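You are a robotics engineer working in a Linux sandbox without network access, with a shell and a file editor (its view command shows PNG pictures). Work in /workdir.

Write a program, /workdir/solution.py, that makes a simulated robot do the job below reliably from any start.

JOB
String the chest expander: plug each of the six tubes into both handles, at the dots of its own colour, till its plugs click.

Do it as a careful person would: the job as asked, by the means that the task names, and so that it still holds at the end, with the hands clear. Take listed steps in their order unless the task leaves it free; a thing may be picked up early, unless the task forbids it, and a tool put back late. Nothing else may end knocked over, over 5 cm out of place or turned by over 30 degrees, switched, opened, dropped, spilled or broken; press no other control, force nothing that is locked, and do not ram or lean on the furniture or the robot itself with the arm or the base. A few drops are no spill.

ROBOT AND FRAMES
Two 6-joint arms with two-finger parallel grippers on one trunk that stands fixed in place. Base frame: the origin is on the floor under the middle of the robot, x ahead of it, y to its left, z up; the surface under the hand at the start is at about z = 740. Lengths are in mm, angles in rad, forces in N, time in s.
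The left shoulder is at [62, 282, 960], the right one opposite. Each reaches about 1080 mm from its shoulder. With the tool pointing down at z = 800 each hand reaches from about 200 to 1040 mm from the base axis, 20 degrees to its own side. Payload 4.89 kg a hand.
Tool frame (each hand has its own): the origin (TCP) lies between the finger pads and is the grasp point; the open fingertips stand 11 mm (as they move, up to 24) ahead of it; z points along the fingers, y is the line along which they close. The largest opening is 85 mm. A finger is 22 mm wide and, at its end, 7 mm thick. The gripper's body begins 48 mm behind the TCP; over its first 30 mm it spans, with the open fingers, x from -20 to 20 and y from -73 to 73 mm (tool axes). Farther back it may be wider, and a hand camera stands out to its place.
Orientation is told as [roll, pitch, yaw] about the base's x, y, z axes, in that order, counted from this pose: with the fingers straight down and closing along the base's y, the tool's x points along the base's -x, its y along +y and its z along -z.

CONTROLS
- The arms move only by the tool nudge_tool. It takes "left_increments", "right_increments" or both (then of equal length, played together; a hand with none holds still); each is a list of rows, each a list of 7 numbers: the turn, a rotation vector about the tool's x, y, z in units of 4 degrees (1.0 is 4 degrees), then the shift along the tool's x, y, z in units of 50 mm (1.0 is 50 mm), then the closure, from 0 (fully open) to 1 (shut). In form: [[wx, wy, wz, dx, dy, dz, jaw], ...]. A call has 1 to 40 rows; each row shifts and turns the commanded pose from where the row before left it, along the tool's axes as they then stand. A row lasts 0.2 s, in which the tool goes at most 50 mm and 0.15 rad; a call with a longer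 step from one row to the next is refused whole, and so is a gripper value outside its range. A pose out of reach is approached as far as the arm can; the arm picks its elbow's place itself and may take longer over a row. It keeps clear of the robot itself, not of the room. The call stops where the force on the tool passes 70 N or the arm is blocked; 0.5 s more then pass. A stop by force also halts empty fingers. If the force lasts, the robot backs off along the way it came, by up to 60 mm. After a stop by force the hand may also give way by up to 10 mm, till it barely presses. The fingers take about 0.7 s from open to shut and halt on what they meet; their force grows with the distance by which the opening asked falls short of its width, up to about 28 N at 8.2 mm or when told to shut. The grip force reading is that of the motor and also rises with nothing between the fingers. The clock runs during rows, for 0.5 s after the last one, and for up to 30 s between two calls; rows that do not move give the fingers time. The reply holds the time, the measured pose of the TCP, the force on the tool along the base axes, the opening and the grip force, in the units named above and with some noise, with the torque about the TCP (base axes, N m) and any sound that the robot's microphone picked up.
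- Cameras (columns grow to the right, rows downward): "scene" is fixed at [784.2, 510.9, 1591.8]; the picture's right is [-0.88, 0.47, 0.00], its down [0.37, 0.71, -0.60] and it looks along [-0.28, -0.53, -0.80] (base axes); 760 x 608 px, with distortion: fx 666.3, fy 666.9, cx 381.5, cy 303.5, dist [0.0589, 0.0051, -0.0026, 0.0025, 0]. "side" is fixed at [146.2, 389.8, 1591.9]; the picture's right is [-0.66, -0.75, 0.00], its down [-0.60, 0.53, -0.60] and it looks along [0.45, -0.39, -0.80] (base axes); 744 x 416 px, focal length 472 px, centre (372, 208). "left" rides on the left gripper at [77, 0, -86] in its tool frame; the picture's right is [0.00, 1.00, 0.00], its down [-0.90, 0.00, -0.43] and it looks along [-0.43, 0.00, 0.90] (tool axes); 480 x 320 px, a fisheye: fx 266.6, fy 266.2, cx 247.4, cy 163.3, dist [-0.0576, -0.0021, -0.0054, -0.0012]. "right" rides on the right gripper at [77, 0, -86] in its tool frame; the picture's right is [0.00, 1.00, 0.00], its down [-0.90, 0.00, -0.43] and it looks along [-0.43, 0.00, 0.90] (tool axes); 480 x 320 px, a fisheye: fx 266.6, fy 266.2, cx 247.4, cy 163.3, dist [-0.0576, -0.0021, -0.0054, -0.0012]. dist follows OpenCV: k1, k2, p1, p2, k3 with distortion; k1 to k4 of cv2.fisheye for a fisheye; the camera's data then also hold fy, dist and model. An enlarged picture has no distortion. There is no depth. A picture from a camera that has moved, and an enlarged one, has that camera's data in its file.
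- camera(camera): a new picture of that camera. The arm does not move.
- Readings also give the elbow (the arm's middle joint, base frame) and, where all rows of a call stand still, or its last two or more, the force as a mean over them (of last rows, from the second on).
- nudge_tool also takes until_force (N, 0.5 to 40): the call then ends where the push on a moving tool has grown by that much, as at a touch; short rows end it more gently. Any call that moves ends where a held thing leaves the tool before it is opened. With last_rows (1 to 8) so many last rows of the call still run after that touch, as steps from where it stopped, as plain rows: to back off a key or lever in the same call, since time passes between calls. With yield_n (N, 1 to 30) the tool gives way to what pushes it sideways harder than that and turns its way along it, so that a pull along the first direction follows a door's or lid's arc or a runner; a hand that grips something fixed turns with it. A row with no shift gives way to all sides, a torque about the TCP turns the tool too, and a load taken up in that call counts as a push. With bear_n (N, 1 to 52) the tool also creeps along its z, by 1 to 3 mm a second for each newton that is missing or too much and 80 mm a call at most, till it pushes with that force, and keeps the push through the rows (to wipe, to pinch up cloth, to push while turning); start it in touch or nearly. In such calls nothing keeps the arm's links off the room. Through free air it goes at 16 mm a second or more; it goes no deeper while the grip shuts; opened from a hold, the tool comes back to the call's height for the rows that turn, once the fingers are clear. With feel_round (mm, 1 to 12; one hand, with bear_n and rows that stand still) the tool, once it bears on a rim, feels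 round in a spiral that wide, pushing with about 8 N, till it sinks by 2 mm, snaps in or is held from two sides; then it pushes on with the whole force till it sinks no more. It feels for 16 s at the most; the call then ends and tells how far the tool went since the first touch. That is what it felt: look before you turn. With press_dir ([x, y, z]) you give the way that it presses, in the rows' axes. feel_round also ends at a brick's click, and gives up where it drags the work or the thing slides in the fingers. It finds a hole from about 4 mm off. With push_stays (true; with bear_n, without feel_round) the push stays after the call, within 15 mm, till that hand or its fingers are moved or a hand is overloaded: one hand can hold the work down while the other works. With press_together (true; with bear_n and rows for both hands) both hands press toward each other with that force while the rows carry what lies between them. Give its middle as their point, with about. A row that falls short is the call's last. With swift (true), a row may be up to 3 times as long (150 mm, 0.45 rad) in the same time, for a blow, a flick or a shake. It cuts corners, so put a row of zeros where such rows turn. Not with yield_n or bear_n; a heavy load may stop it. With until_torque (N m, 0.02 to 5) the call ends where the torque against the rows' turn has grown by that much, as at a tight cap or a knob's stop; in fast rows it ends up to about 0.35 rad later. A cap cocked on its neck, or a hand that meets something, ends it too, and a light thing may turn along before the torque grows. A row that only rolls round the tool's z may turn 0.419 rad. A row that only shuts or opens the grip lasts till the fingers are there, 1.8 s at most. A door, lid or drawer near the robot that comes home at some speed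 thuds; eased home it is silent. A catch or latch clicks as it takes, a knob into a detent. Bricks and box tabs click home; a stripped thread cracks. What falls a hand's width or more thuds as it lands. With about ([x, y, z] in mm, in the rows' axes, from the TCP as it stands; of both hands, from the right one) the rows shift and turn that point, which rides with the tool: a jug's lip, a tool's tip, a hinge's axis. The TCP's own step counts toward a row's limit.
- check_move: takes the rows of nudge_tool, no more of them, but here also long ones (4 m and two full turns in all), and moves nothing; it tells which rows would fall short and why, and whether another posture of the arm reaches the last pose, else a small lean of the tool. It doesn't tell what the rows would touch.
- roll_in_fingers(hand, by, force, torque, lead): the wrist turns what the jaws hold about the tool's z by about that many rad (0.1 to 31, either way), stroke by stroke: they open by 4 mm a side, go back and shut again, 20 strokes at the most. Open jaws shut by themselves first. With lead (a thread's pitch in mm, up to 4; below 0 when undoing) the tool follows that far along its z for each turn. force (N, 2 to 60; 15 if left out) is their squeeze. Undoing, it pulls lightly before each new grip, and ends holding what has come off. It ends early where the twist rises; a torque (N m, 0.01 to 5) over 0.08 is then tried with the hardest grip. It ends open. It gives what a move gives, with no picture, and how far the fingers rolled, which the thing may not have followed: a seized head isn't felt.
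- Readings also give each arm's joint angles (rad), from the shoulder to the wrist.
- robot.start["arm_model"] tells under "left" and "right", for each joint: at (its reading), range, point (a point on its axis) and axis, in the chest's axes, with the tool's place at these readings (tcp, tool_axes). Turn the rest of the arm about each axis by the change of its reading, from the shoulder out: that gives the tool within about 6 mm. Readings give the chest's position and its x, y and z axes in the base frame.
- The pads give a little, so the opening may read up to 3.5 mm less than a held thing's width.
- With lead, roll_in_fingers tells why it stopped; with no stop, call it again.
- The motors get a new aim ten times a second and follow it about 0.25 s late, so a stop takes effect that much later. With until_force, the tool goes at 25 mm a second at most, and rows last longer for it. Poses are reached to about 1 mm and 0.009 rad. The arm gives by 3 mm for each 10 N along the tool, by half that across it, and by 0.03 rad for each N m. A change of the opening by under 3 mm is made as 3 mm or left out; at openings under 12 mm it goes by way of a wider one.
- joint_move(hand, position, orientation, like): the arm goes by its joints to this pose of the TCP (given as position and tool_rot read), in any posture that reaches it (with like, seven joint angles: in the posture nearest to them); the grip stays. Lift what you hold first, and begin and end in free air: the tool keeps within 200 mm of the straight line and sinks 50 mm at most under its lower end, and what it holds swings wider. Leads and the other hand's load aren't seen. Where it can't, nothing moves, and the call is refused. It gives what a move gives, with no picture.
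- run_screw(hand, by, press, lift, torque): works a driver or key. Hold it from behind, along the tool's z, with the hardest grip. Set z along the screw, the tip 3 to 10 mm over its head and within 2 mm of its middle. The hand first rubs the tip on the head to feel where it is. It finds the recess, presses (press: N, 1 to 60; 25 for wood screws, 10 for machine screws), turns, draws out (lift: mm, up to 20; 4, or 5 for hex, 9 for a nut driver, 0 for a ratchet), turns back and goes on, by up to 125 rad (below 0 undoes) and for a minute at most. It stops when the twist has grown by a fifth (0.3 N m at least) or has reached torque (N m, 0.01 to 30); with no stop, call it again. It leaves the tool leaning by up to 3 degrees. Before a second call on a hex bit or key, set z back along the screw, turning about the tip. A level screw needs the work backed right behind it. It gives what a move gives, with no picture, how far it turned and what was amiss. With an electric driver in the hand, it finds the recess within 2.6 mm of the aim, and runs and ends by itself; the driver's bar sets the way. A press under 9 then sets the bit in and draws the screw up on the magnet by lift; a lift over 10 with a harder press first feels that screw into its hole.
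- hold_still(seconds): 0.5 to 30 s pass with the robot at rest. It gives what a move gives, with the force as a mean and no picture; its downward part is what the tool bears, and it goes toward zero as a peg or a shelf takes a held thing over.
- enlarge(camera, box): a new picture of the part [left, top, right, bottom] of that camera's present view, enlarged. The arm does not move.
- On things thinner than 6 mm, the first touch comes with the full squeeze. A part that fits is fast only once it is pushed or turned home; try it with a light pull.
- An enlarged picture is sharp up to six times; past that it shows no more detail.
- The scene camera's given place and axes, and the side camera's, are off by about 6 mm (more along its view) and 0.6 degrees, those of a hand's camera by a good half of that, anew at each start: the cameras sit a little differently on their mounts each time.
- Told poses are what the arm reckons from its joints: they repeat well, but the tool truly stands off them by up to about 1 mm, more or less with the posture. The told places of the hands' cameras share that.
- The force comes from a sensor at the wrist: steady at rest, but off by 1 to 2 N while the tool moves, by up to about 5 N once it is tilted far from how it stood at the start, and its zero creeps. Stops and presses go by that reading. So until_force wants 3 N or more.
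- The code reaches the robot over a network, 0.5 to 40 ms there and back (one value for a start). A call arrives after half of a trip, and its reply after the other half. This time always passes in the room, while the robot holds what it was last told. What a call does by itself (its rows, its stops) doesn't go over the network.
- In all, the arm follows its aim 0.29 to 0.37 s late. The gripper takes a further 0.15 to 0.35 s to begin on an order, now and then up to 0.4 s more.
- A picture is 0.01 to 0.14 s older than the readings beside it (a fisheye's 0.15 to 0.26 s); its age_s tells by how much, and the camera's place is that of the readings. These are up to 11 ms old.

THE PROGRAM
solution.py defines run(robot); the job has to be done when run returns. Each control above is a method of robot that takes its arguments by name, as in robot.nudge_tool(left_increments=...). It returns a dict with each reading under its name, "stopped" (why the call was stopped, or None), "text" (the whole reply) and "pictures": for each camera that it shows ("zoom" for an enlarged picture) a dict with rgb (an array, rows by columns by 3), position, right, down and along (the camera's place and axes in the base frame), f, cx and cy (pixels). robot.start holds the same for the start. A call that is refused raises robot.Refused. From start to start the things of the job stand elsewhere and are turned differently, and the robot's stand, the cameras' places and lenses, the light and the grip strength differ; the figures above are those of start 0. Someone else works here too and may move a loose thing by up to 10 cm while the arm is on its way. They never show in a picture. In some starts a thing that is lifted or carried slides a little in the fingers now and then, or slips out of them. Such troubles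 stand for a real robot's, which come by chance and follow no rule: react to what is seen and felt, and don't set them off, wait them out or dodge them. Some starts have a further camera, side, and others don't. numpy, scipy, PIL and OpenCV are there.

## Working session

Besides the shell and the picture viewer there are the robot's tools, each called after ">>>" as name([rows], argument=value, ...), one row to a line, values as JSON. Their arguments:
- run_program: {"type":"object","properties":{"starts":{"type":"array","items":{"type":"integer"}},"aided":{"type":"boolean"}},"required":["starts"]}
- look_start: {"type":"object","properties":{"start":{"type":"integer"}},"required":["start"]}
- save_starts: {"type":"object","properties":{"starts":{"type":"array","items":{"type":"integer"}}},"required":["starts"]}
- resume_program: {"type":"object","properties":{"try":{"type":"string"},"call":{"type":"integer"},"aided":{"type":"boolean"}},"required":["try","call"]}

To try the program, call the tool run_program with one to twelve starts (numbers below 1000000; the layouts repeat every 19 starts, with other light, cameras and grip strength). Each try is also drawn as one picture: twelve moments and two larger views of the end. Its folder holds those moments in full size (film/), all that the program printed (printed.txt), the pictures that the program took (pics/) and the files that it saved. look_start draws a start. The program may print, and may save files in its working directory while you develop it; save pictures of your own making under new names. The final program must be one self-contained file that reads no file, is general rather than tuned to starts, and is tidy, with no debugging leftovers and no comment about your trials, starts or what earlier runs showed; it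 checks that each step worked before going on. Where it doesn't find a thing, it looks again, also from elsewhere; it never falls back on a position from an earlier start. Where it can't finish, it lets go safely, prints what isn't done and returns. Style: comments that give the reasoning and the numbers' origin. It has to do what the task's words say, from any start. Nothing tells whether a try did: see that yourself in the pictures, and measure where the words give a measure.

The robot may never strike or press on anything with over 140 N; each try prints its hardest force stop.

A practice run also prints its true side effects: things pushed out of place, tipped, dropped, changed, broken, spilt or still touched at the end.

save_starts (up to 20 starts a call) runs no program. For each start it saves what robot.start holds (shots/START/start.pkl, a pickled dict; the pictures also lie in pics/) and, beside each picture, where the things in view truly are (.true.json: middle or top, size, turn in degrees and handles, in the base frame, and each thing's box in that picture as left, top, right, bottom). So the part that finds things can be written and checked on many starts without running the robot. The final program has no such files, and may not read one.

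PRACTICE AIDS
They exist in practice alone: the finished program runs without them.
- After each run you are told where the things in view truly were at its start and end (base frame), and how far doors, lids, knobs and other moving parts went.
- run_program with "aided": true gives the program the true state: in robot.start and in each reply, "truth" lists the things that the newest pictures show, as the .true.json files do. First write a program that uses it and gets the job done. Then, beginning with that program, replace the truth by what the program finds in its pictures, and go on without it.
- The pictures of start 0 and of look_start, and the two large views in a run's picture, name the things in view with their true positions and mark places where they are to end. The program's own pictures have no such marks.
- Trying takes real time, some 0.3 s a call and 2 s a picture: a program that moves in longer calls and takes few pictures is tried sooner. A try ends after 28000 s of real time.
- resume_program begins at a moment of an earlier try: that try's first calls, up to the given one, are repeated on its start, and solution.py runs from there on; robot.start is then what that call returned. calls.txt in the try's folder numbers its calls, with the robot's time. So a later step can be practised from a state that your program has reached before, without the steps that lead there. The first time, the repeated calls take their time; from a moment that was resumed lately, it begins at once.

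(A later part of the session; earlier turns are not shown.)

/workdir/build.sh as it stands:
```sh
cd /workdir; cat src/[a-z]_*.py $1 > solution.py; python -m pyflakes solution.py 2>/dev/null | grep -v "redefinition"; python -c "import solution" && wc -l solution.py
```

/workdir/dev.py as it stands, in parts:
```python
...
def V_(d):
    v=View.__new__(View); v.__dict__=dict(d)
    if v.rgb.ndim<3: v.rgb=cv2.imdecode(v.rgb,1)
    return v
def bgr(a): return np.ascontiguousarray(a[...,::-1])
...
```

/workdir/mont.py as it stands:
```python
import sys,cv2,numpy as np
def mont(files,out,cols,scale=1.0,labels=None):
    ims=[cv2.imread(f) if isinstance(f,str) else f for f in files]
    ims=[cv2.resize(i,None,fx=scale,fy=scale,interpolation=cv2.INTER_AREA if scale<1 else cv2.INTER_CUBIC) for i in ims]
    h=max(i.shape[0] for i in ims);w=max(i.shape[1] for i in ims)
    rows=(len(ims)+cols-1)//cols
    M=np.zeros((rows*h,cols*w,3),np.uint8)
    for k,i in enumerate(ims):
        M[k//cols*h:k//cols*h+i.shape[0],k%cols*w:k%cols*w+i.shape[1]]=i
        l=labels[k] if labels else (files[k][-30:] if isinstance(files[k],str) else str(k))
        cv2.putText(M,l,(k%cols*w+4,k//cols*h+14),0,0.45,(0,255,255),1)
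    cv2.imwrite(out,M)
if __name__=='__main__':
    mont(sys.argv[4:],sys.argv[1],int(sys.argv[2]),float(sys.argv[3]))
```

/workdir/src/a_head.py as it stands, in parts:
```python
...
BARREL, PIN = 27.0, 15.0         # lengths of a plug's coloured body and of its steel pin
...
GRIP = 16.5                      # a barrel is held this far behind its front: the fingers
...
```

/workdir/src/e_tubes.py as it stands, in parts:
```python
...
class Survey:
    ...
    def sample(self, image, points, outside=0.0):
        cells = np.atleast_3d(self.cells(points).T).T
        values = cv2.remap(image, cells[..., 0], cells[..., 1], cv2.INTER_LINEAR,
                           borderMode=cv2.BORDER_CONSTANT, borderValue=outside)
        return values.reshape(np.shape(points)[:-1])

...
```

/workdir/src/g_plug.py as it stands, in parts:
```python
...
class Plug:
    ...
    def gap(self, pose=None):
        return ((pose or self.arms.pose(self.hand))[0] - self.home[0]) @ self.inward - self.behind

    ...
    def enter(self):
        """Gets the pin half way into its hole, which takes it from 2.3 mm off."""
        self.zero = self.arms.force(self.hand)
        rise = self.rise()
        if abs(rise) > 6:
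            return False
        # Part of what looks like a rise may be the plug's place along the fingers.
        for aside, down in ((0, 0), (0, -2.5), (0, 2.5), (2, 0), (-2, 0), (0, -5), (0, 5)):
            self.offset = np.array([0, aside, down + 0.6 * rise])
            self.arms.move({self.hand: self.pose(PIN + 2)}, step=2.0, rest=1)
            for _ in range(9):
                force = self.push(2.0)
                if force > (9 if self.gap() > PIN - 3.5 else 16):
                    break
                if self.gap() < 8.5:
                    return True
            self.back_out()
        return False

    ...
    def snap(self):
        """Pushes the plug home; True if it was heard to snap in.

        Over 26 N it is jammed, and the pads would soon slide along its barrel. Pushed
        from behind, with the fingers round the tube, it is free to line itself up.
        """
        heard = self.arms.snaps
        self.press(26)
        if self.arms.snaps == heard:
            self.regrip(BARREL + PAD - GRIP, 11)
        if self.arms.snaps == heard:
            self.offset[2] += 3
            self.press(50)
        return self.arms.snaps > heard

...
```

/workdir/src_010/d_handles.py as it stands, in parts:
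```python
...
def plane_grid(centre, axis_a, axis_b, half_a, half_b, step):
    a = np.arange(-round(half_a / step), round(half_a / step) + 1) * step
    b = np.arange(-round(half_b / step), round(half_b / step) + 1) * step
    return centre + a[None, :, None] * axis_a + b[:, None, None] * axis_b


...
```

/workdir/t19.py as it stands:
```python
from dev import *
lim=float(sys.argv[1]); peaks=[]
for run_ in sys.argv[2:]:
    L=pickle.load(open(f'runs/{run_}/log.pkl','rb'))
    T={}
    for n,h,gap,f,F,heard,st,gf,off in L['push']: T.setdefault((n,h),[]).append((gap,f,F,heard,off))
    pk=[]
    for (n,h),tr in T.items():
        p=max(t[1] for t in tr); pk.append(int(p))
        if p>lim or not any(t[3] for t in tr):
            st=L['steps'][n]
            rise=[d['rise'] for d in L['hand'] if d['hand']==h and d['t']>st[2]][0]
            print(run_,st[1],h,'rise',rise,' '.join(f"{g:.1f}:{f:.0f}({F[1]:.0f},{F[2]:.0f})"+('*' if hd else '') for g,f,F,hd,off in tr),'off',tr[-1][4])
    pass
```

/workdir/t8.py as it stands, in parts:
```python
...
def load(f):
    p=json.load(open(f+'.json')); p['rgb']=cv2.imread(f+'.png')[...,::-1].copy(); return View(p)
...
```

>>> run_program(starts=[37,27,28,43])

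```text
start 37: the program ran to its end; ended at 519 s after 465 calls; force stops 0; side effects: none; picture: runs/016_start37/film.png
truly, at the start (base frame, mm): yellow tube middle [512.0, -26.0, 748.0]; yellow plug middle [549.0, 145.0, 747.0], turned -8.0 degrees; yellow plug middle [450.0, -191.0, 747.0], turned 173.0 degrees; red tube middle [497.0, -167.0, 745.0]; red plug middle [486.0, 9.0, 747.0], turned 2.0 degrees; red plug middle [502.0, -344.0, 747.0], turned -2.0 degrees; green tube middle [689.0, -13.0, 748.0]; green plug middle [604.0, 141.0, 747.0], turned 26.0 degrees; green plug middle [787.0, -159.0, 747.0], turned -127.0 degrees; blue tube middle [616.0, -21.0, 748.0]; blue plug middle [700.0, 134.0, 747.0], turned 169.0 degrees; blue plug middle [546.0, -183.0, 747.0], turned -21.0 degrees; purple tube middle [708.0, -178.0, 745.0]; purple plug middle [728.0, -2.0, 747.0], turned 175.0 degrees; purple plug middle [696.0, -354.0, 747.0], turned -2.0 degrees; black tube middle [592.0, -133.0, 748.0]
truly, at the end (base frame, mm): yellow tube middle [741.0, -120.0, 757.0]; yellow plug middle [739.0, 53.0, 770.0], turned 3.0 degrees; yellow plug middle [739.0, -294.0, 770.0], turned 179.0 degrees; red tube middle [773.0, -119.0, 758.0]; red plug middle [768.0, 54.0, 770.0], turned 178.0 degrees; red plug middle [768.0, -294.0, 770.0], turned 12.0 degrees; green tube middle [789.0, -120.0, 764.0]; green plug middle [797.0, 54.0, 770.0], turned 0.0 degrees; green plug middle [797.0, -294.0, 770.0], turned 180.0 degrees; blue tube middle [833.0, -120.0, 759.0]; blue plug middle [827.0, 54.0, 770.0], turned 62.0 degrees; blue plug middle [826.0, -294.0, 770.0], turned 62.0 degrees; purple tube middle [856.0, -121.0, 757.0]; purple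 plug middle [855.0, 53.0, 770.0], turned 175.0 degrees; purple plug middle [855.0, -294.0, 770.0], turned 13.0 degrees; black tube middle [887.0, -120.0, 758.0]
[regrip l 4.1] s:bla p:blu [regrip r 1.9] s:gre s:blu p:pur s:pur [regrip r 5.6] s:yel [back l 11.8] [back l 11.8] [back l 14.3] s:red | peak 30 grip 30 t 519 All six tubes are strung.

start 27: the program ran to its end; ended at 463 s after 395 calls; force stops 0; side effects: none; picture: runs/016_start27/film.png
truly, at the start (base frame, mm): yellow tube middle [592.0, -19.0, 745.0]; yellow plug middle [560.0, 155.0, 747.0], turned -166.0 degrees; yellow plug middle [624.0, -192.0, 747.0], turned 9.0 degrees; red tube middle [476.0, -69.0, 745.0]; red plug middle [441.0, 104.0, 747.0], turned -168.0 degrees; red plug middle [511.0, -242.0, 747.0], turned 11.0 degrees; green tube middle [725.0, -79.0, 745.0]; green plug middle [689.0, 94.0, 747.0], turned 8.0 degrees; green plug middle [766.0, -250.0, 747.0], turned -169.0 degrees; blue tube middle [679.0, 25.0, 745.0]; blue plug middle [630.0, 195.0, 747.0], turned -164.0 degrees; blue plug middle [732.0, -143.0, 747.0], turned 18.0 degrees; purple tube middle [649.0, -169.0, 745.0]; purple plug middle [637.0, 7.0, 747.0], turned -180.0 degrees; purple plug middle [669.0, -344.0, 747.0], turned 6.0 degrees; black tube middle [694.0, -200.0, 753.0]
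truly, at the end (base frame, mm): yellow tube middle [737.0, -120.0, 756.0]; yellow plug middle [739.0, 53.0, 770.0], turned 173.0 degrees; yellow plug middle [740.0, -293.0, 770.0], turned -168.0 degrees; red tube middle [772.0, -120.0, 759.0]; red plug middle [769.0, 54.0, 770.0], turned 168.0 degrees; red plug middle [769.0, -294.0, 770.0], turned 19.0 degrees; green tube middle [798.0, -120.0, 757.0]; green plug middle [797.0, 54.0, 770.0], turned 37.0 degrees; green plug middle [798.0, -294.0, 770.0], turned 139.0 degrees; blue tube middle [825.0, -120.0, 757.0]; blue plug middle [826.0, 54.0, 770.0], turned 76.0 degrees; blue plug middle [827.0, -294.0, 770.0], turned 95.0 degrees; purple tube middle [853.0, -120.0, 756.0]; purple plug middle [855.0, 54.0, 770.0], turned 25.0 degrees; purple plug middle [856.0, -293.0, 770.0], turned 118.0 degrees; black tube middle [890.0, -120.0, 760.0]
[regrip l 4.6] s:bla s:pur p:gre s:blu s:gre s:red s:yel | peak 29 grip 33 t 463 All six tubes are strung.

start 28: the program ran to its end; ended at 459 s after 401 calls; force stops 0; side effects: none; picture: runs/016_start28/film.png
truly, at the start (base frame, mm): yellow tube middle [624.0, 32.0, 749.0]; yellow plug middle [566.0, 198.0, 747.0], turned -165.0 degrees; yellow plug middle [705.0, -124.0, 747.0], turned 17.0 degrees; red tube middle [493.0, -4.0, 745.0]; red plug middle [460.0, 169.0, 747.0], turned -169.0 degrees; red plug middle [526.0, -177.0, 747.0], turned 11.0 degrees; green tube middle [772.0, 41.0, 745.0]; green plug middle [715.0, 208.0, 747.0], turned -162.0 degrees; green plug middle [832.0, -125.0, 747.0], turned 19.0 degrees; blue tube middle [587.0, -41.0, 745.0]; blue plug middle [567.0, 135.0, 747.0], turned -172.0 degrees; blue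 plug middle [605.0, -216.0, 747.0], turned 6.0 degrees; purple tube middle [782.0, -142.0, 750.0]; purple plug middle [854.0, 19.0, 747.0], turned -24.0 degrees; purple plug middle [709.0, -302.0, 747.0], turned 158.0 degrees; black tube middle [643.0, -126.0, 745.0]
truly, at the end (base frame, mm): yellow tube middle [786.0, -70.0, 757.0]; yellow plug middle [790.0, 103.0, 770.0], turned 179.0 degrees; yellow plug middle [789.0, -244.0, 770.0], turned -3.0 degrees; red tube middle [821.0, -70.0, 757.0]; red plug middle [819.0, 104.0, 770.0], turned 172.0 degrees; red plug middle [819.0, -244.0, 770.0], turned 4.0 degrees; green tube middle [846.0, -70.0, 758.0]; green plug middle [847.0, 104.0, 770.0], turned 52.0 degrees; green plug middle [847.0, -244.0, 770.0], turned 154.0 degrees; blue tube middle [875.0, -70.0, 756.0]; blue plug middle [877.0, 103.0, 770.0], turned 152.0 degrees; blue plug middle [876.0, -244.0, 770.0], turned 22.0 degrees; purple tube middle [909.0, -70.0, 756.0]; purple plug middle [906.0, 103.0, 770.0], turned 22.0 degrees; purple plug middle [906.0, -244.0, 770.0], turned 93.0 degrees; black tube middle [933.0, -70.0, 758.0]
p:pur s:gre s:red [regrip r 3.2] s:yel s:bla s:pur s:blu | peak 26 grip 43 t 458 All six tubes are strung.

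start 43: the program ran to its end; ended at 494 s after 441 calls; force stops 0; side effects: none; picture: runs/016_start43/film.png
truly, at the start (base frame, mm): yellow tube middle [622.0, -74.0, 745.0]; yellow plug middle [624.0, 103.0, 747.0], turned -174.0 degrees; yellow plug middle [620.0, -251.0, 747.0], turned -2.0 degrees; red tube middle [460.0, -38.0, 745.0]; red plug middle [506.0, 132.0, 747.0], turned 165.0 degrees; red plug middle [415.0, -209.0, 747.0], turned -15.0 degrees; green tube middle [724.0, -2.0, 745.0]; green plug middle [699.0, 173.0, 747.0], turned -35.0 degrees; green plug middle [749.0, -176.0, 747.0], turned 8.0 degrees; blue tube middle [553.0, -111.0, 745.0]; blue plug middle [552.0, 66.0, 747.0], turned -179.0 degrees; blue plug middle [554.0, -287.0, 747.0], turned -1.0 degrees; purple tube middle [712.0, -173.0, 748.0]; purple plug middle [767.0, -6.0, 747.0], turned -178.0 degrees; purple plug middle [668.0, -344.0, 747.0], turned -11.0 degrees; black tube middle [592.0, -142.0, 745.0]
truly, at the end (base frame, mm): yellow tube middle [739.0, -120.0, 758.0]; yellow plug middle [740.0, 54.0, 770.0], turned 61.0 degrees; yellow plug middle [740.0, -294.0, 770.0], turned 10.0 degrees; red tube middle [771.0, -120.0, 758.0]; red plug middle [769.0, 54.0, 770.0], turned 176.0 degrees; red plug middle [769.0, -294.0, 770.0], turned 12.0 degrees; green tube middle [797.0, -119.0, 756.0]; green plug middle [798.0, 54.0, 770.0], turned 22.0 degrees; green plug middle [798.0, -293.0, 770.0], turned 148.0 degrees; blue tube middle [825.0, -121.0, 757.0]; blue plug middle [827.0, 54.0, 770.0], turned 127.0 degrees; blue plug middle [826.0, -294.0, 770.0], turned 26.0 degrees; purple tube middle [854.0, -120.0, 757.0]; purple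 plug middle [856.0, 54.0, 770.0], turned 178.0 degrees; purple plug middle [856.0, -294.0, 770.0], turned 2.0 degrees; black tube middle [881.0, -120.0, 756.0]
s:bla [regrip l 4.8] s:pur s:blu t:gre s:gre s:red [rise r 9.0] [back l 6.3] [back r 20.1] [stop 426.7 in row 5 (right hand): the force on the tool changed] s:yelFAIL(384) s:yel | peak 29 grip 33 t 494 All six tubes are strung.
```

```bash
cd /workdir && python t19.py 25.9 016_start{37,27,28,43} | sed 's/ 1[345]\.[0-9]:-\?[01]([-0-9,]*)//g'; cat > t23.py <<'EOF'
from dev import *
L=pickle.load(open(f'runs/{sys.argv[1]}/log.pkl','rb'))
n=int(sys.argv[2]); n%=len(L['steps'])
print(' '.join(f"{h[0]}{gap:.1f}:{f:.0f}({F[1]:.0f},{F[2]:.0f})"+('*' if hd else '') for m,h,gap,f,F,hd,st,gf,off in L['push'] if m==n))
EOF
python t23.py 016_start37 -1
cat > t24.py <<'EOF'
from dev import *
ims=[];lab=[]
for run_ in sys.argv[2:]:
  L=pickle.load(open(f'runs/{run_}/log.pkl','rb'))
  for d in L['hand'][-int(sys.argv[1]):]:
    v=V_(d['view']); at,ax=v.pose
    g=plane_grid(at+ax@np.array([-GRIP-PIN,0,d['depth']]),ax[:,1],ax[:,0],14,16,.15)
    im=bgr(np.clip(v.sample(v.rgb,g)*1.6,0,255).astype(np.uint8))
    ims.append(im); lab.append(f"{d['hand'][0]} {d['t']:.0f} {d['rise']} w{d['width']}")
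mont(ims,'v/a.png',8,1,lab)
EOF
python t24.py 4 016_start37 016_start43
```

```text
016_start37 black left rise 0.0 13.0:2(-0,-1) 12.5:5(-1,-2) 12.1:7(-0,-2) 10.6:7(-2,-1) 7.2:6(-2,-1) 6.5:7(-1,-1) 6.1:11(-3,-0) 5.7:13(-2,-0) 5.3:14(-1,-0) 4.5:17(-3,-0) 4.4:20(-2,-0) 4.3:24(-6,0) 4.1:29(-7,1) 4.1:6(-2,-0) 10.5:3(-0,-1) 9.9:6(-1,-0) 9.5:8(-1,-0) 8.8:10(-0,-0) 8.4:13(-0,-0) 8.0:14(0,0) 7.1:17(-0,0) 5.1:15(-0,-1) 4.5:17(-0,-1) 3.5:20(-1,0) 0.7:17(-1,-0)* 3.8:11(-1,0) off [ 0.   -0.59  2.61]
016_start37 green right rise -0.75 11.1:1(0,0) 9.8:5(-1,0) 9.0:7(0,1) 7.8:8(-0,1) 5.7:7(1,1) 4.8:8(1,0) 4.4:10(1,0) 3.8:13(-0,0) 3.4:14(1,0) 2.5:17(3,0) 2.1:21(3,1) 1.8:24(2,1) 1.8:27(3,1) 1.9:5(1,1) 10.3:4(0,-1) 9.7:7(0,-0) 9.1:9(-1,1) 8.6:11(0,1) 8.0:15(-0,0) 7.7:16(-0,1) 6.3:17(0,0) 4.5:17(-0,1)* 6.5:7(0,2) off [0.   0.   2.81]
016_start37 yellow right rise -1.75 11.9:3(-1,-2) 10.0:4(1,-2) 8.9:6(-0,-3) 7.6:8(-1,-2) 6.1:9(-0,-2) 6.0:11(0,0) 6.0:17(1,1) 5.9:19(2,1) 5.9:22(1,1) 5.8:26(0,0) 5.7:30(3,2) 5.6:2(1,-0) 10.6:4(0,-1) 10.1:6(1,-0) 9.7:9(1,-1) 9.2:10(0,-1) 7.9:11(0,-1) 7.2:12(1,-1) 5.9:13(1,-0) 4.9:13(-0,-0) 3.0:13(0,-0)* 4.4:6(-0,-0) off [ 0.   -0.01  0.81]
016_start27 black left rise -1.0 14.0:3(0,-1) 12.2:3(-0,-2) 11.7:6(-0,-1) 8.7:6(-0,-1) 6.7:5(-1,-2) 6.5:7(-0,-1) 6.2:10(-2,0) 5.3:12(-1,-0) 5.1:15(-2,0) 5.1:17(-2,1) 5.1:23(-3,1) 5.0:26(-5,1) 4.8:29(-6,2) 4.6:6(-0,0) 10.9:4(0,1) 10.4:6(-0,1) 9.8:8(1,1) 9.0:11(0,1) 8.6:13(0,1) 8.0:15(0,1) 6.9:17(0,1) 4.4:15(-0,0)* 6.1:7(1,0) off [ 0.   -0.08  1.99]
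016_start28 yellow right rise -2.0 12.4:0(0,1) 10.9:1(0,0) 9.4:4(-0,0) 8.8:5(0,1) 7.5:8(-1,-1) 6.0:8(-1,-1) 5.5:9(-1,1) 4.5:10(0,-0) 4.0:14(2,0) 3.3:16(1,-0) 3.3:18(1,-1) 3.1:23(2,0) 3.1:26(1,-0) 3.2:4(-1,1) 11.1:4(0,-0) 10.6:6(1,0) 10.2:9(-0,0) 9.7:11(0,0) 8.7:14(0,0) 8.5:15(0,0) 7.4:17(0,-0) 6.7:19(0,-0) 6.2:20(0,-0) 3.8:17(1,0)* 5.2:8(-0,0) off [ 0.   -0.03  1.84]
016_start43 purple left rise -2.0 11.0:1(0,0) 10.5:5(1,-2) 9.0:6(0,-1) 8.3:8(-2,-2) 7.4:11(-2,-1) 6.1:11(-2,-2) 5.2:11(-1,-2) 5.2:15(-4,-2) 5.1:19(-2,-2) 5.1:22(-4,-1) 5.0:26(-5,0) 4.9:29(-7,1) 4.8:6(-2,-0) 10.6:3(0,-0) 10.2:5(0,0) 9.8:7(1,0) 8.6:9(0,0) 7.3:8(0,1) 6.2:11(0,1) 5.6:12(1,0) 4.3:15(0,0) 3.8:15(1,0) 2.0:15(0,-1) 0.3:17(-0,-1)* 3.1:8(1,0) off [ 0.   -0.36  1.06]
016_start43 yellow left rise 0.75 11.4:2(-0,-1) 10.9:7(-0,-3) 9.3:8(-1,-3) 6.3:7(-2,-1) off [ 0.   -0.08 -0.29]
l14.8:0(-0,0) l13.1:0(-0,1) l12.2:3(0,-1) l11.8:9(-0,-2) l14.5:0(-0,0) l13.2:1(-0,1) l11.9:4(-2,2) l11.8:9(-1,2) l15.6:1(-0,0) l14.4:5(-2,1) l14.4:9(-1,1) l14.3:15(-1,1) l15.3:0(0,0) l14.1:4(-2,1) l13.3:6(-5,1) l12.2:7(-4,-1) l9.5:7(-4,-0) l7.5:5(-4,-0) r15.4:-1(1,1) r13.7:0(1,1) r12.5:3(1,-1) r10.7:4(1,-1) r8.9:5(1,-2) r7.0:5(0,-1) l6.1:7(-2,-1) l5.7:8(-2,-1) l5.0:11(-4,-0) l4.3:14(-4,0) l3.8:16(-3,0) l1.9:16(-4,1) l1.4:16(-3,0) l-0.5:17(-4,1)* l-0.4:3(-2,-0) r6.1:6(1,-0) r5.7:8(-0,-1) r4.8:11(0,-1) r4.5:13(1,-0) r3.8:16(1,-1) r2.4:15(2,0) r0.8:14(0,-0)* r0.8:3(1,-0)
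```

View /workdir/v/a.png

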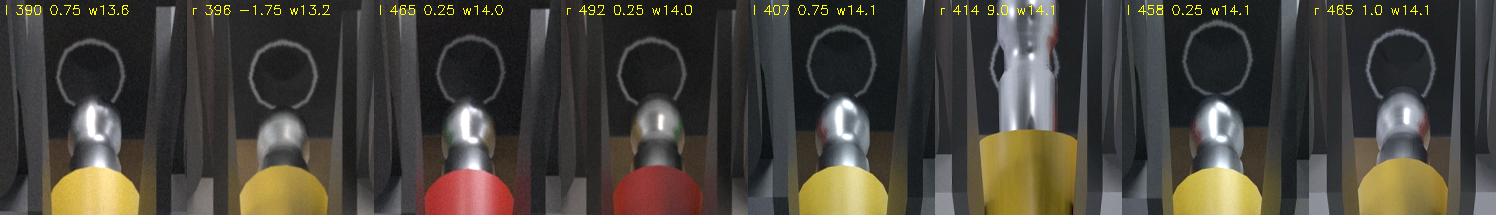

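```bash
cd /workdir && python - <<'EOF'
p='/workdir/src/g_plug.py'; s=open(p).read()
s=s.replace("if force > (9 if self.gap() > PIN - 3.5 else 16):","if force > (12 if self.gap() > PIN - 3.5 else 17):")
s=s.replace('''        Over 26 N it is jammed, and the pads would soon slide along its barrel. Pushed
        from behind, with the fingers round the tube, it is free to line itself up.
''','''        Over 26 N it is jammed, and the pads would soon slide along its barrel. It is then
        pushed from behind, with the fingers round the tube. A pin jams when it points
        down, so the tube is held 3 mm lower.
''')
open(p,'w').write(s)
EOF
sh build.sh dbg.py
```

```text
1396 solution.py
```

>>> run_program(starts=[1000,1001,1002,1003,1004,1005,1006,1007,1008,1009,1010,1011])

```text
start 1000: the program ran to its end; ended at 509 s after 433 calls; force stops 0; side effects: none; picture: runs/017_start1000/film.png
truly, at the start (base frame, mm): yellow tube middle [725.0, -4.0, 745.0]; yellow plug middle [683.0, 168.0, 747.0], turned -165.0 degrees; yellow plug middle [767.0, -175.0, 747.0], turned 13.0 degrees; red tube middle [543.0, -15.0, 745.0]; red plug middle [544.0, 161.0, 747.0], turned 178.0 degrees; red plug middle [543.0, -192.0, 747.0], turned 0.0 degrees; green tube middle [722.0, -72.0, 745.0]; green plug middle [685.0, 101.0, 747.0], turned 12.0 degrees; green plug middle [758.0, -245.0, 747.0], turned -169.0 degrees; blue tube middle [581.0, -86.0, 745.0]; blue plug middle [575.0, 90.0, 747.0], turned -1.0 degrees; blue plug middle [601.0, -261.0, 747.0], turned -172.0 degrees; purple tube middle [699.0, -150.0, 748.0]; purple plug middle [739.0, 22.0, 747.0], turned -167.0 degrees; purple plug middle [664.0, -323.0, 747.0], turned -10.0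 degrees; black tube middle [690.0, -207.0, 748.0]
truly, at the end (base frame, mm): yellow tube middle [789.0, -120.0, 757.0]; yellow plug middle [790.0, 54.0, 770.0], turned 160.0 degrees; yellow plug middle [789.0, -294.0, 770.0], turned 7.0 degrees; red tube middle [827.0, -120.0, 759.0]; red plug middle [819.0, 53.0, 770.0], turned 87.0 degrees; red plug middle [819.0, -294.0, 770.0], turned 29.0 degrees; green tube middle [846.0, -119.0, 757.0]; green plug middle [848.0, 54.0, 770.0], turned 49.0 degrees; green plug middle [847.0, -293.0, 770.0], turned 161.0 degrees; blue tube middle [876.0, -120.0, 756.0]; blue plug middle [876.0, 54.0, 770.0], turned 19.0 degrees; blue plug middle [877.0, -294.0, 770.0], turned 156.0 degrees; purple tube middle [905.0, -119.0, 757.0]; purple plug middle [905.0, 54.0, 770.0], turned 1.0 degrees; purple plug middle [905.0, -293.0, 770.0], turned 176.0 degrees; black tube middle [928.0, -120.0, 759.0]
s:blu s:red p:bla s:bla p:pur s:pur t:gre s:gre s:yel | peak 22 grip 32 t 509 All six tubes are strung.

start 1001: the program ran to its end; ended at 504 s after 429 calls; force stops 0; side effects: none; picture: runs/017_start1001/film.png
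truly, at the start (base frame, mm): yellow tube middle [740.0, 87.0, 747.0]; yellow plug middle [705.0, 259.0, 747.0], turned -162.0 degrees; yellow plug middle [748.0, -89.0, 747.0], turned -22.0 degrees; red tube middle [505.0, 15.0, 745.0]; red plug middle [514.0, 192.0, 747.0], turned 177.0 degrees; red plug middle [496.0, -161.0, 747.0], turned -3.0 degrees; green tube middle [758.0, -15.0, 745.0]; green plug middle [683.0, 144.0, 747.0], turned 29.0 degrees; green plug middle [813.0, -183.0, 747.0], turned -166.0 degrees; blue tube middle [599.0, -10.0, 745.0]; blue plug middle [594.0, 166.0, 747.0], turned -177.0 degrees; blue plug middle [605.0, -187.0, 747.0], turned 1.0 degrees; purple tube middle [729.0, -25.0, 749.0]; purple plug middle [748.0, 150.0, 747.0], turned -178.0 degrees; purple plug middle [711.0, -200.0, 747.0], turned -7.0 degrees; black tube middle [642.0, -85.0, 745.0]
truly, at the end (base frame, mm): yellow tube middle [782.0, -70.0, 758.0]; yellow plug middle [789.0, 103.0, 770.0], turned 180.0 degrees; yellow plug middle [790.0, -243.0, 770.0], turned 0.0 degrees; red tube middle [821.0, -71.0, 757.0]; red plug middle [818.0, 103.0, 770.0], turned 164.0 degrees; red plug middle [819.0, -244.0, 770.0], turned 11.0 degrees; green tube middle [848.0, -70.0, 756.0]; green plug middle [848.0, 104.0, 770.0], turned 102.0 degrees; green plug middle [848.0, -243.0, 770.0], turned 33.0 degrees; blue tube middle [882.0, -70.0, 757.0]; blue plug middle [877.0, 103.0, 770.0], turned 100.0 degrees; blue plug middle [877.0, -244.0, 770.0], turned 63.0 degrees; purple tube middle [901.0, -70.0, 759.0]; purple plug middle [905.0, 104.0, 770.0], turned 180.0 degrees; purple plug middle [906.0, -244.0, 770.0], turned 0.0 degrees; black tube middle [932.0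, -70.0, 756.0]
s:bla s:blu t:pur p:pur s:pur p:yel s:gre s:red s:yel | peak 22 grip 28 t 504 All six tubes are strung.

start 1002: the program ran to its end; ended at 521 s after 426 calls; force stops 0; side effects: none; picture: runs/017_start1002/film.png
truly, at the start (base frame, mm): yellow tube middle [688.0, 6.0, 746.0]; yellow plug middle [657.0, 180.0, 747.0], turned -172.0 degrees; yellow plug middle [741.0, -161.0, 747.0], turned 22.0 degrees; red tube middle [486.0, -61.0, 745.0]; red plug middle [490.0, 116.0, 747.0], turned 179.0 degrees; red plug middle [481.0, -237.0, 747.0], turned -2.0 degrees; green tube middle [657.0, -108.0, 751.0]; green plug middle [576.0, 48.0, 747.0], turned 22.0 degrees; green plug middle [752.0, -255.0, 748.0], turned -134.0 degrees; blue tube middle [565.0, -78.0, 745.0]; blue plug middle [562.0, 99.0, 747.0], turned -1.0 degrees; blue plug middle [567.0, -255.0, 747.0], turned -180.0 degrees; purple tube middle [754.0, -152.0, 752.0]; purple plug middle [876.0, -31.0, 747.0], turned -74.0 degrees; purple plug middle [680.0, -307.0, 747.0], turned 166.0 degrees; black tube middle [680.0, -180.0, 748.0]
truly, at the end (base frame, mm): yellow tube middle [737.0, -120.0, 756.0]; yellow plug middle [739.0, 53.0, 770.0], turned 45.0 degrees; yellow plug middle [740.0, -294.0, 770.0], turned 167.0 degrees; red tube middle [771.0, -119.0, 756.0]; red plug middle [768.0, 54.0, 770.0], turned 167.0 degrees; red plug middle [769.0, -293.0, 770.0], turned 5.0 degrees; green tube middle [797.0, -120.0, 758.0]; green plug middle [798.0, 55.0, 770.0], turned 14.0 degrees; green plug middle [798.0, -294.0, 770.0], turned 177.0 degrees; blue tube middle [829.0, -120.0, 756.0]; blue plug middle [827.0, 54.0, 770.0], turned 125.0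 degrees; blue plug middle [827.0, -293.0, 770.0], turned 23.0 degrees; purple tube middle [853.0, -120.0, 758.0]; purple plug middle [855.0, 54.0, 770.0], turned -180.0 degrees; purple plug middle [856.0, -294.0, 770.0], turned -1.0 degrees; black tube middle [890.0, -120.0, 759.0]
p:gre p:pur s:pur s:blu p:bla s:bla s:gre s:yel s:red | peak 22 grip 27 t 521 All six tubes are strung.

start 1003: the program ran to its end; ended at 577 s after 491 calls; force stops 0; side effects: none; picture: runs/017_start1003/film.png
truly, at the start (base frame, mm): yellow tube middle [655.0, -23.0, 745.0]; yellow plug middle [655.0, 153.0, 747.0], turned -176.0 degrees; yellow plug middle [655.0, -200.0, 747.0], turned -2.0 degrees; red tube middle [534.0, -69.0, 749.0]; red plug middle [500.0, 104.0, 747.0], turned 8.0 degrees; red plug middle [583.0, -238.0, 747.0], turned -146.0 degrees; green tube middle [733.0, 55.0, 752.0]; green plug middle [688.0, 225.0, 747.0], turned 16.0 degrees; green plug middle [776.0, -115.0, 749.0], turned -122.0 degrees; blue tube middle [559.0, -43.0, 745.0]; blue plug middle [588.0, 130.0, 747.0], turned -5.0 degrees; blue plug middle [513.0, -213.0, 747.0], turned 164.0 degrees; purple tube middle [757.0, -32.0, 745.0]; purple plug middle [743.0, 144.0, 747.0], turned -178.0 degrees; purple plug middle [770.0, -208.0, 747.0], turned 2.0 degrees; black tube middle [732.0, -134.0, 748.0]
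truly, at the end (base frame, mm): yellow tube middle [790.0, -70.0, 757.0]; yellow plug middle [790.0, 104.0, 770.0], turned 96.0 degrees; yellow plug middle [790.0, -244.0, 770.0], turned 175.0 degrees; red tube middle [822.0, -71.0, 757.0]; red plug middle [819.0, 103.0, 770.0], turned 162.0 degrees; red plug middle [819.0, -244.0, 770.0], turned 17.0 degrees; green tube middle [848.0, -70.0, 757.0]; green plug middle [848.0, 104.0, 770.0], turned 63.0 degrees; green plug middle [848.0, -244.0, 770.0], turned 137.0 degrees; blue tube middle [875.0, -70.0, 756.0]; blue plug middle [876.0, 104.0, 770.0], turned 111.0 degrees; blue plug middle [877.0, -244.0, 770.0], turned 61.0 degrees; purple tube middle [906.0, -70.0, 757.0]; purple plug middle [906.0, 104.0, 770.0], turned 4.0 degrees; purple plug middle [905.0, -244.0, 770.0], turned -28.0 degrees; black tube middle [937.0, -70.0, 756.0]
p:red s:blu t:gre p:gre s:gre s:red t:bla p:bla s:bla p:pur s:pur s:yel | peak 20 grip 39 t 577 All six tubes are strung.

start 1004: the program ran to its end; ended at 528 s after 450 calls; force stops 0; side effects: none; picture: runs/017_start1004/film.png
truly, at the start (base frame, mm): yellow tube middle [599.0, -78.0, 748.0]; yellow plug middle [652.0, 90.0, 747.0], turned -15.0 degrees; yellow plug middle [536.0, -242.0, 747.0], turned 180.0 degrees; red tube middle [499.0, -254.0, 745.0]; red plug middle [484.0, -78.0, 747.0], turned -175.0 degrees; red plug middle [513.0, -429.0, 747.0], turned 5.0 degrees; green tube middle [631.0, -77.0, 748.0]; green plug middle [548.0, 79.0, 747.0], turned -137.0 degrees; green plug middle [699.0, -239.0, 747.0], turned 19.0 degrees; blue tube middle [470.0, -70.0, 745.0]; blue plug middle [508.0, 102.0, 747.0], turned 168.0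 degrees; blue plug middle [435.0, -243.0, 747.0], turned 170.0 degrees; purple tube middle [531.0, -130.0, 748.0]; purple plug middle [452.0, 28.0, 747.0], turned -118.0 degrees; purple plug middle [592.0, -295.0, 747.0], turned 15.0 degrees; black tube middle [603.0, -279.0, 745.0]
truly, at the end (base frame, mm): yellow tube middle [687.0, -170.0, 756.0]; yellow plug middle [690.0, 4.0, 770.0], turned 136.0 degrees; yellow plug middle [689.0, -343.0, 770.0], turned 19.0 degrees; red tube middle [721.0, -170.0, 757.0]; red plug middle [719.0, 4.0, 770.0], turned 180.0 degrees; red plug middle [719.0, -343.0, 770.0], turned 10.0 degrees; green tube middle [747.0, -170.0, 758.0]; green plug middle [748.0, 5.0, 770.0], turned 11.0 degrees; green plug middle [748.0, -344.0, 770.0], turned 162.0 degrees; blue tube middle [783.0, -169.0, 759.0]; blue plug middle [777.0, 4.0, 770.0], turned 3.0 degrees; blue plug middle [777.0, -343.0, 770.0], turned 159.0 degrees; purple tube middle [807.0, -170.0, 758.0]; purple plug middle [806.0, 5.0, 770.0], turned 102.0 degrees; purple plug middle [806.0, -344.0, 770.0], turned 88.0 degrees; black tube middle [834.0, -170.0, 756.0]
p:gre s:gre p:yel s:yel p:bla s:bla p:pur s:pur s:blu s:red | peak 21 grip 40 t 528 All six tubes are strung.

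start 1005: the program ran to its end; ended at 538 s after 445 calls; force stops 0; side effects: none; picture: runs/017_start1005/film.png
truly, at the start (base frame, mm): yellow tube middle [815.0, 84.0, 745.0]; yellow plug middle [699.0, 213.0, 747.0], turned 33.0 degrees; yellow plug middle [962.0, -9.0, 747.0], turned -113.0 degrees; red tube middle [512.0, 6.0, 745.0]; red plug middle [485.0, 181.0, 747.0], turned -171.0 degrees; red plug middle [538.0, -169.0, 747.0], turned 9.0 degrees; green tube middle [725.0, -18.0, 745.0]; green plug middle [700.0, 157.0, 747.0], turned 10.0 degrees; green plug middle [748.0, -193.0, 747.0], turned -172.0 degrees; blue tube middle [553.0, -51.0, 745.0]; blue plug middle [552.0, 125.0, 747.0], turned -179.0 degrees; blue plug middle [554.0, -228.0, 747.0], turned -1.0 degrees; purple tube middle [686.0, -132.0, 745.0]; purple plug middle [693.0, 45.0, 747.0], turned -178.0 degrees; purple plug middle [680.0, -308.0, 747.0], turned -4.0 degrees; black tube middle [627.0, -97.0, 745.0]
truly, at the end (base frame, mm): yellow tube middle [790.0, -70.0, 759.0]; yellow plug middle [790.0, 104.0, 770.0], turned -2.0 degrees; yellow plug middle [789.0, -244.0, 770.0], turned -176.0 degrees; red tube middle [822.0, -70.0, 757.0]; red plug middle [819.0, 104.0, 770.0], turned 171.0 degrees; red plug middle [818.0, -244.0, 770.0], turned 1.0 degrees; green tube middle [841.0, -70.0, 760.0]; green plug middle [847.0, 104.0, 770.0], turned 3.0 degrees; green plug middle [848.0, -243.0, 770.0], turned 171.0 degrees; blue tube middle [884.0, -70.0, 758.0]; blue plug middle [876.0, 104.0, 770.0], turned 104.0 degrees; blue plug middle [876.0, -244.0, 770.0], turned 84.0 degrees; purple tube middle [906.0, -70.0, 758.0]; purple plug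 middle [906.0, 104.0, 770.0], turned 15.0 degrees; purple plug middle [905.0, -244.0, 770.0], turned -66.0 degrees; black tube middle [932.0, -70.0, 757.0]
p:gre t:yel s:bla [rise r 9.0] [back l 6.3] [back r 19.5] [stop 209.1 in row 5 (right hand): the force on the tool changed] s:bluFAIL(162) s:blu s:gre s:yel s:pur s:red | peak 21 grip 39 t 538 All six tubes are strung.

start 1006: the program ran to its end; ended at 565 s after 479 calls; force stops 0; side effects: none; picture: runs/017_start1006/film.png
truly, at the start (base frame, mm): yellow tube middle [512.0, -26.0, 748.0]; yellow plug middle [549.0, 146.0, 747.0], turned -8.0 degrees; yellow plug middle [450.0, -190.0, 747.0], turned 173.0 degrees; red tube middle [497.0, -167.0, 745.0]; red plug middle [486.0, 9.0, 747.0], turned 2.0 degrees; red plug middle [503.0, -343.0, 747.0], turned -2.0 degrees; green tube middle [689.0, -13.0, 748.0]; green plug middle [604.0, 142.0, 747.0], turned 26.0 degrees; green plug middle [787.0, -159.0, 747.0], turned -127.0 degrees; blue tube middle [616.0, -21.0, 748.0]; blue plug middle [700.0, 134.0, 747.0], turned 169.0 degrees; blue plug middle [546.0, -183.0, 747.0], turned -21.0 degrees; purple tube middle [708.0, -178.0, 745.0]; purple plug middle [728.0, -2.0, 747.0], turned 175.0 degrees; purple plug middle [696.0, -353.0, 747.0], turned -2.0 degrees; black tube middle [592.0, -133.0, 748.0]
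truly, at the end (base frame, mm): yellow tube middle [738.0, -119.0, 756.0]; yellow plug middle [739.0, 54.0, 770.0], turned 18.0 degrees; yellow plug middle [740.0, -293.0, 770.0], turned 125.0 degrees; red tube middle [773.0, -120.0, 757.0]; red plug middle [769.0, 54.0, 770.0], turned 133.0 degrees; red plug middle [769.0, -293.0, 770.0], turned 8.0 degrees; green tube middle [799.0, -120.0, 757.0]; green plug middle [798.0, 54.0, 770.0], turned 24.0 degrees; green plug middle [798.0, -294.0, 770.0], turned 171.0 degrees; blue tube middle [823.0, -119.0, 757.0]; blue plug middle [826.0, 55.0, 770.0], turned 176.0 degrees; blue plug middle [827.0, -294.0, 770.0], turned 3.0 degrees; purple tube middle [855.0, -120.0, 758.0]; purple plug middle [855.0, 55.0, 770.0], turned 158.0 degrees; purple plug middle [856.0, -294.0, 770.0], turned 5.0 degrees; black tube middle [883.0, -119.0, 757.0]
p:bla s:bla p:blu p:gre s:blu s:gre p:pur s:pur p:yel s:red s:yel | peak 21 grip 44 t 565 All six tubes are strung.

start 1007: the program ran to its end; ended at 458 s after 406 calls; force stops 0; side effects: none; picture: runs/017_start1007/film.png
truly, at the start (base frame, mm): yellow tube middle [605.0, 48.0, 745.0]; yellow plug middle [575.0, 222.0, 747.0], turned -171.0 degrees; yellow plug middle [632.0, -126.0, 747.0], turned 7.0 degrees; red tube middle [480.0, 2.0, 745.0]; red plug middle [457.0, 177.0, 747.0], turned -172.0 degrees; red plug middle [504.0, -173.0, 747.0], turned 8.0 degrees; green tube middle [713.0, -49.0, 749.0]; green plug middle [692.0, 125.0, 747.0], turned -177.0 degrees; green plug middle [766.0, -216.0, 747.0], turned 13.0 degrees; blue tube middle [560.0, -48.0, 745.0]; blue plug middle [559.0, 129.0, 747.0], turned 0.0 degrees;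 blue plug middle [559.0, -225.0, 747.0], turned -180.0 degrees; purple tube middle [690.0, -157.0, 745.0]; purple plug middle [744.0, 11.0, 747.0], turned 166.0 degrees; purple plug middle [638.0, -326.0, 747.0], turned -14.0 degrees; black tube middle [639.0, -1.0, 754.0]
truly, at the end (base frame, mm): yellow tube middle [739.0, -71.0, 757.0]; yellow plug middle [739.0, 103.0, 770.0], turned 177.0 degrees; yellow plug middle [739.0, -244.0, 770.0], turned -2.0 degrees; red tube middle [773.0, -69.0, 757.0]; red plug middle [769.0, 104.0, 770.0], turned 171.0 degrees; red plug middle [769.0, -243.0, 770.0], turned 29.0 degrees; green tube middle [805.0, -70.0, 756.0]; green plug middle [798.0, 103.0, 770.0], turned 9.0 degrees; green plug middle [798.0, -243.0, 770.0], turned 169.0 degrees; blue tube middle [829.0, -70.0, 757.0]; blue plug middle [827.0, 103.0, 770.0], turned 5.0 degrees; blue plug middle [826.0, -244.0, 770.0], turned 178.0 degrees; purple tube middle [855.0, -70.0, 757.0]; purple plug middle [856.0, 104.0, 770.0], turned 179.0 degrees; purple plug middle [855.0, -244.0, 770.0], turned 9.0 degrees; black tube middle [885.0, -70.0, 756.0]
s:blu p:bla s:bla p:gre s:pur s:gre s:red s:yel | peak 24 grip 32 t 458 All six tubes are strung.

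start 1008: the program ran to its end; ended at 475 s after 426 calls; force stops 0; side effects: none; picture: runs/017_start1008/film.png
truly, at the start (base frame, mm): yellow tube middle [630.0, 73.0, 750.0]; yellow plug middle [719.0, 225.0, 747.0], turned -29.0 degrees; yellow plug middle [538.0, -76.0, 749.0], turned -174.0 degrees; red tube middle [573.0, -122.0, 748.0]; red plug middle [550.0, 53.0, 747.0], turned -170.0 degrees; red plug middle [594.0, -297.0, 747.0], turned 5.0 degrees; green tube middle [821.0, -15.0, 745.0]; green plug middle [791.0, 159.0, 747.0], turned 10.0 degrees; green plug middle [850.0, -189.0, 747.0], turned -170.0 degrees; blue tube middle [598.0, 27.0, 745.0]; blue plug middle [658.0, 193.0, 747.0], turned 161.0 degrees; blue plug middle [540.0, -139.0, 747.0], turned -15.0 degrees; purple tube middle [752.0, -18.0, 745.0]; purple plug middle [747.0, 158.0, 747.0], turned -171.0 degrees; purple plug middle [759.0, -195.0, 747.0], turned 0.0 degrees; black tube middle [674.0, -131.0, 745.0]
truly, at the end (base frame, mm): yellow tube middle [840.0, -70.0, 756.0]; yellow plug middle [840.0, 103.0, 770.0], turned 3.0 degrees; yellow plug middle [839.0, -244.0, 770.0], turned -180.0 degrees; red tube middle [866.0, -70.0, 759.0]; red plug middle [869.0, 104.0, 770.0], turned 180.0 degrees; red plug middle [869.0, -244.0, 770.0], turned -1.0 degrees; green tube middle [895.0, -70.0, 757.0]; green plug middle [898.0, 104.0, 770.0], turned 37.0 degrees; green plug middle [897.0, -244.0, 770.0], turned 158.0 degrees; blue tube middle [925.0, -70.0, 756.0]; blue plug middle [927.0, 103.0, 770.0], turned 5.0 degrees; blue plug middle [926.0, -244.0, 770.0], turned 161.0 degrees; purple tube middle [957.0, -70.0, 757.0]; purple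 plug middle [956.0, 104.0, 770.0], turned 3.0 degrees; purple plug middle [956.0, -244.0, 770.0], turned 164.0 degrees; black tube middle [986.0, -70.0, 757.0]
s:bla s:pur p:gre s:gre t:yel p:red s:blu s:red s:yel | peak 22 grip 34 t 474 All six tubes are strung.

start 1009: the program ran to its end; ended at 475 s after 408 calls; force stops 0; side effects: none; picture: runs/017_start1009/film.png
truly, at the start (base frame, mm): yellow tube middle [756.0, 64.0, 745.0]; yellow plug middle [701.0, 232.0, 747.0], turned 15.0 degrees; yellow plug middle [814.0, -103.0, 747.0], turned -162.0 degrees; red tube middle [475.0, 22.0, 745.0]; red plug middle [452.0, 197.0, 747.0], turned -172.0 degrees; red plug middle [498.0, -153.0, 747.0], turned 7.0 degrees; green tube middle [761.0, -15.0, 745.0]; green plug middle [709.0, 153.0, 747.0], turned 17.0 degrees; green plug middle [813.0, -184.0, 747.0], turned -164.0 degrees; blue tube middle [563.0, 12.0, 745.0]; blue plug middle [584.0, 188.0, 747.0], turned 174.0 degrees; blue plug middle [542.0, -163.0, 747.0], turned -8.0 degrees; purple tube middle [730.0, -131.0, 747.0]; purple plug middle [756.0, 43.0, 753.0], turned -7.0 degrees; purple plug middle [703.0, -306.0, 747.0], turned 172.0 degrees; black tube middle [624.0, -103.0, 745.0]
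truly, at the end (base frame, mm): yellow tube middle [789.0, -69.0, 757.0]; yellow plug middle [789.0, 105.0, 770.0], turned 13.0 degrees; yellow plug middle [790.0, -243.0, 770.0], turned 30.0 degrees; red tube middle [822.0, -70.0, 757.0]; red plug middle [819.0, 104.0, 770.0], turned 161.0 degrees; red plug middle [819.0, -244.0, 770.0], turned 16.0 degrees; green tube middle [849.0, -70.0, 756.0]; green plug middle [848.0, 104.0, 770.0], turned 49.0 degrees; green plug middle [848.0, -244.0, 770.0], turned 132.0 degrees; blue tube middle [878.0, -70.0, 757.0]; blue plug middle [877.0, 105.0, 770.0], turned 116.0 degrees; blue plug middle [877.0, -244.0, 770.0], turned 49.0 degrees; purple tube middle [905.0, -70.0, 758.0]; purple plug middle [905.0, 105.0, 770.0], turned 7.0 degrees; purple plug middle [906.0, -244.0, 770.0], turned -5.0 degrees; black tube middle [932.0, -69.0, 757.0]
s:bla s:blu p:pur s:pur p:yel s:gre s:red s:yel | peak 23 grip 37 t 475 All six tubes are strung.

start 1010: the program ran to its end; ended at 513 s after 427 calls; force stops 0; side effects: none; picture: runs/017_start1010/film.png
truly, at the start (base frame, mm): yellow tube middle [725.0, 15.0, 745.0]; yellow plug middle [665.0, 182.0, 747.0], turned 21.0 degrees; yellow plug middle [779.0, -153.0, 747.0], turned -164.0 degrees; red tube middle [492.0, -3.0, 745.0]; red plug middle [462.0, 170.0, 747.0], turned 5.0 degrees; red plug middle [547.0, -170.0, 747.0], turned -156.0 degrees; green tube middle [730.0, -37.0, 749.0]; green plug middle [742.0, 139.0, 747.0], turned -175.0 degrees; green plug middle [735.0, -213.0, 747.0], turned 3.0 degrees; blue tube middle [608.0, -82.0, 745.0]; blue plug middle [664.0, 82.0, 747.0], turned -30.0 degrees; blue plug middle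 [602.0, -255.0, 747.0], turned -173.0 degrees; purple tube middle [630.0, -127.0, 747.0]; purple plug middle [528.0, 16.0, 747.0], turned -147.0 degrees; purple plug middle [747.0, -259.0, 747.0], turned 43.0 degrees; black tube middle [511.0, 29.0, 749.0]
truly, at the end (base frame, mm): yellow tube middle [788.0, -70.0, 757.0]; yellow plug middle [789.0, 104.0, 770.0], turned 15.0 degrees; yellow plug middle [789.0, -244.0, 770.0], turned 153.0 degrees; red tube middle [822.0, -70.0, 756.0]; red plug middle [818.0, 103.0, 770.0], turned 22.0 degrees; red plug middle [818.0, -243.0, 770.0], turned -174.0 degrees; green tube middle [842.0, -70.0, 760.0]; green plug middle [848.0, 104.0, 770.0], turned 21.0 degrees; green plug middle [847.0, -244.0, 770.0], turned 168.0 degrees; blue tube middle [883.0, -70.0, 758.0]; blue plug middle [876.0, 104.0, 770.0], turned 1.0 degrees; blue plug middle [876.0, -243.0, 770.0], turned 179.0 degrees; purple tube middle [905.0, -70.0, 756.0]; purple plug middle [906.0, 104.0, 770.0], turned 43.0 degrees; purple plug middle [905.0, -243.0, 770.0], turned 13.0 degrees; black tube middle [935.0, -70.0, 757.0]
p:gre s:gre p:bla s:bla p:pur s:pur s:blu s:yel s:red | peak 20 grip 37 t 512 All six tubes are strung.

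start 1011: the program ran to its end; ended at 535 s after 448 calls; force stops 0; side effects: none; picture: runs/017_start1011/film.png
truly, at the start (base frame, mm): yellow tube middle [641.0, -92.0, 745.0]; yellow plug middle [591.0, 78.0, 747.0], turned 15.0 degrees; yellow plug middle [700.0, -258.0, 747.0], turned -158.0 degrees; red tube middle [407.0, -125.0, 748.0]; red plug middle [464.0, 42.0, 747.0], turned 171.0 degrees; red plug middle [358.0, -294.0, 747.0], turned -15.0 degrees; green tube middle [632.0, -146.0, 751.0]; green plug middle [628.0, 30.0, 747.0], turned 2.0 degrees; green plug middle [641.0, -322.0, 747.0], turned -175.0 degrees; blue tube middle [419.0, -16.0, 745.0]; blue plug middle [413.0, 160.0, 747.0], turned -180.0 degrees; blue plug middle [423.0, -192.0, 747.0], turned 0.0 degrees; purple tube middle [634.0, -199.0, 748.0]; purple plug middle [720.0, -47.0, 747.0], turned 148.0 degrees; purple plug middle [577.0, -365.0, 747.0], turned -15.0 degrees; black tube middle [534.0, -125.0, 745.0]
truly, at the end (base frame, mm): yellow tube middle [688.0, -169.0, 756.0]; yellow plug middle [689.0, 4.0, 770.0], turned 3.0 degrees; yellow plug middle [689.0, -343.0, 770.0], turned 174.0 degrees; red tube middle [720.0, -170.0, 757.0]; red plug middle [718.0, 4.0, 769.0], turned 172.0 degrees; red plug middle [718.0, -344.0, 770.0], turned 1.0 degrees; green tube middle [751.0, -169.0, 759.0]; green plug middle [747.0, 4.0, 770.0], turned -2.0 degrees; green plug middle [747.0, -343.0, 770.0], turned -176.0 degrees; blue tube middle [776.0, -170.0, 756.0]; blue plug middle [777.0, 4.0, 770.0], turned 162.0 degrees; blue plug middle [776.0, -344.0, 770.0], turned 18.0 degrees; purple tube middle [803.0, -171.0, 758.0]; purple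 plug middle [805.0, 4.0, 770.0], turned 180.0 degrees; purple plug middle [806.0, -344.0, 770.0], turned 0.0 degrees; black tube middle [834.0, -170.0, 757.0]
s:bla p:red s:blu t:gre p:pur s:pur p:gre s:gre s:yel [rise l 3.75] s:red | peak 21 grip 33 t 535 All six tubes are strung.
```

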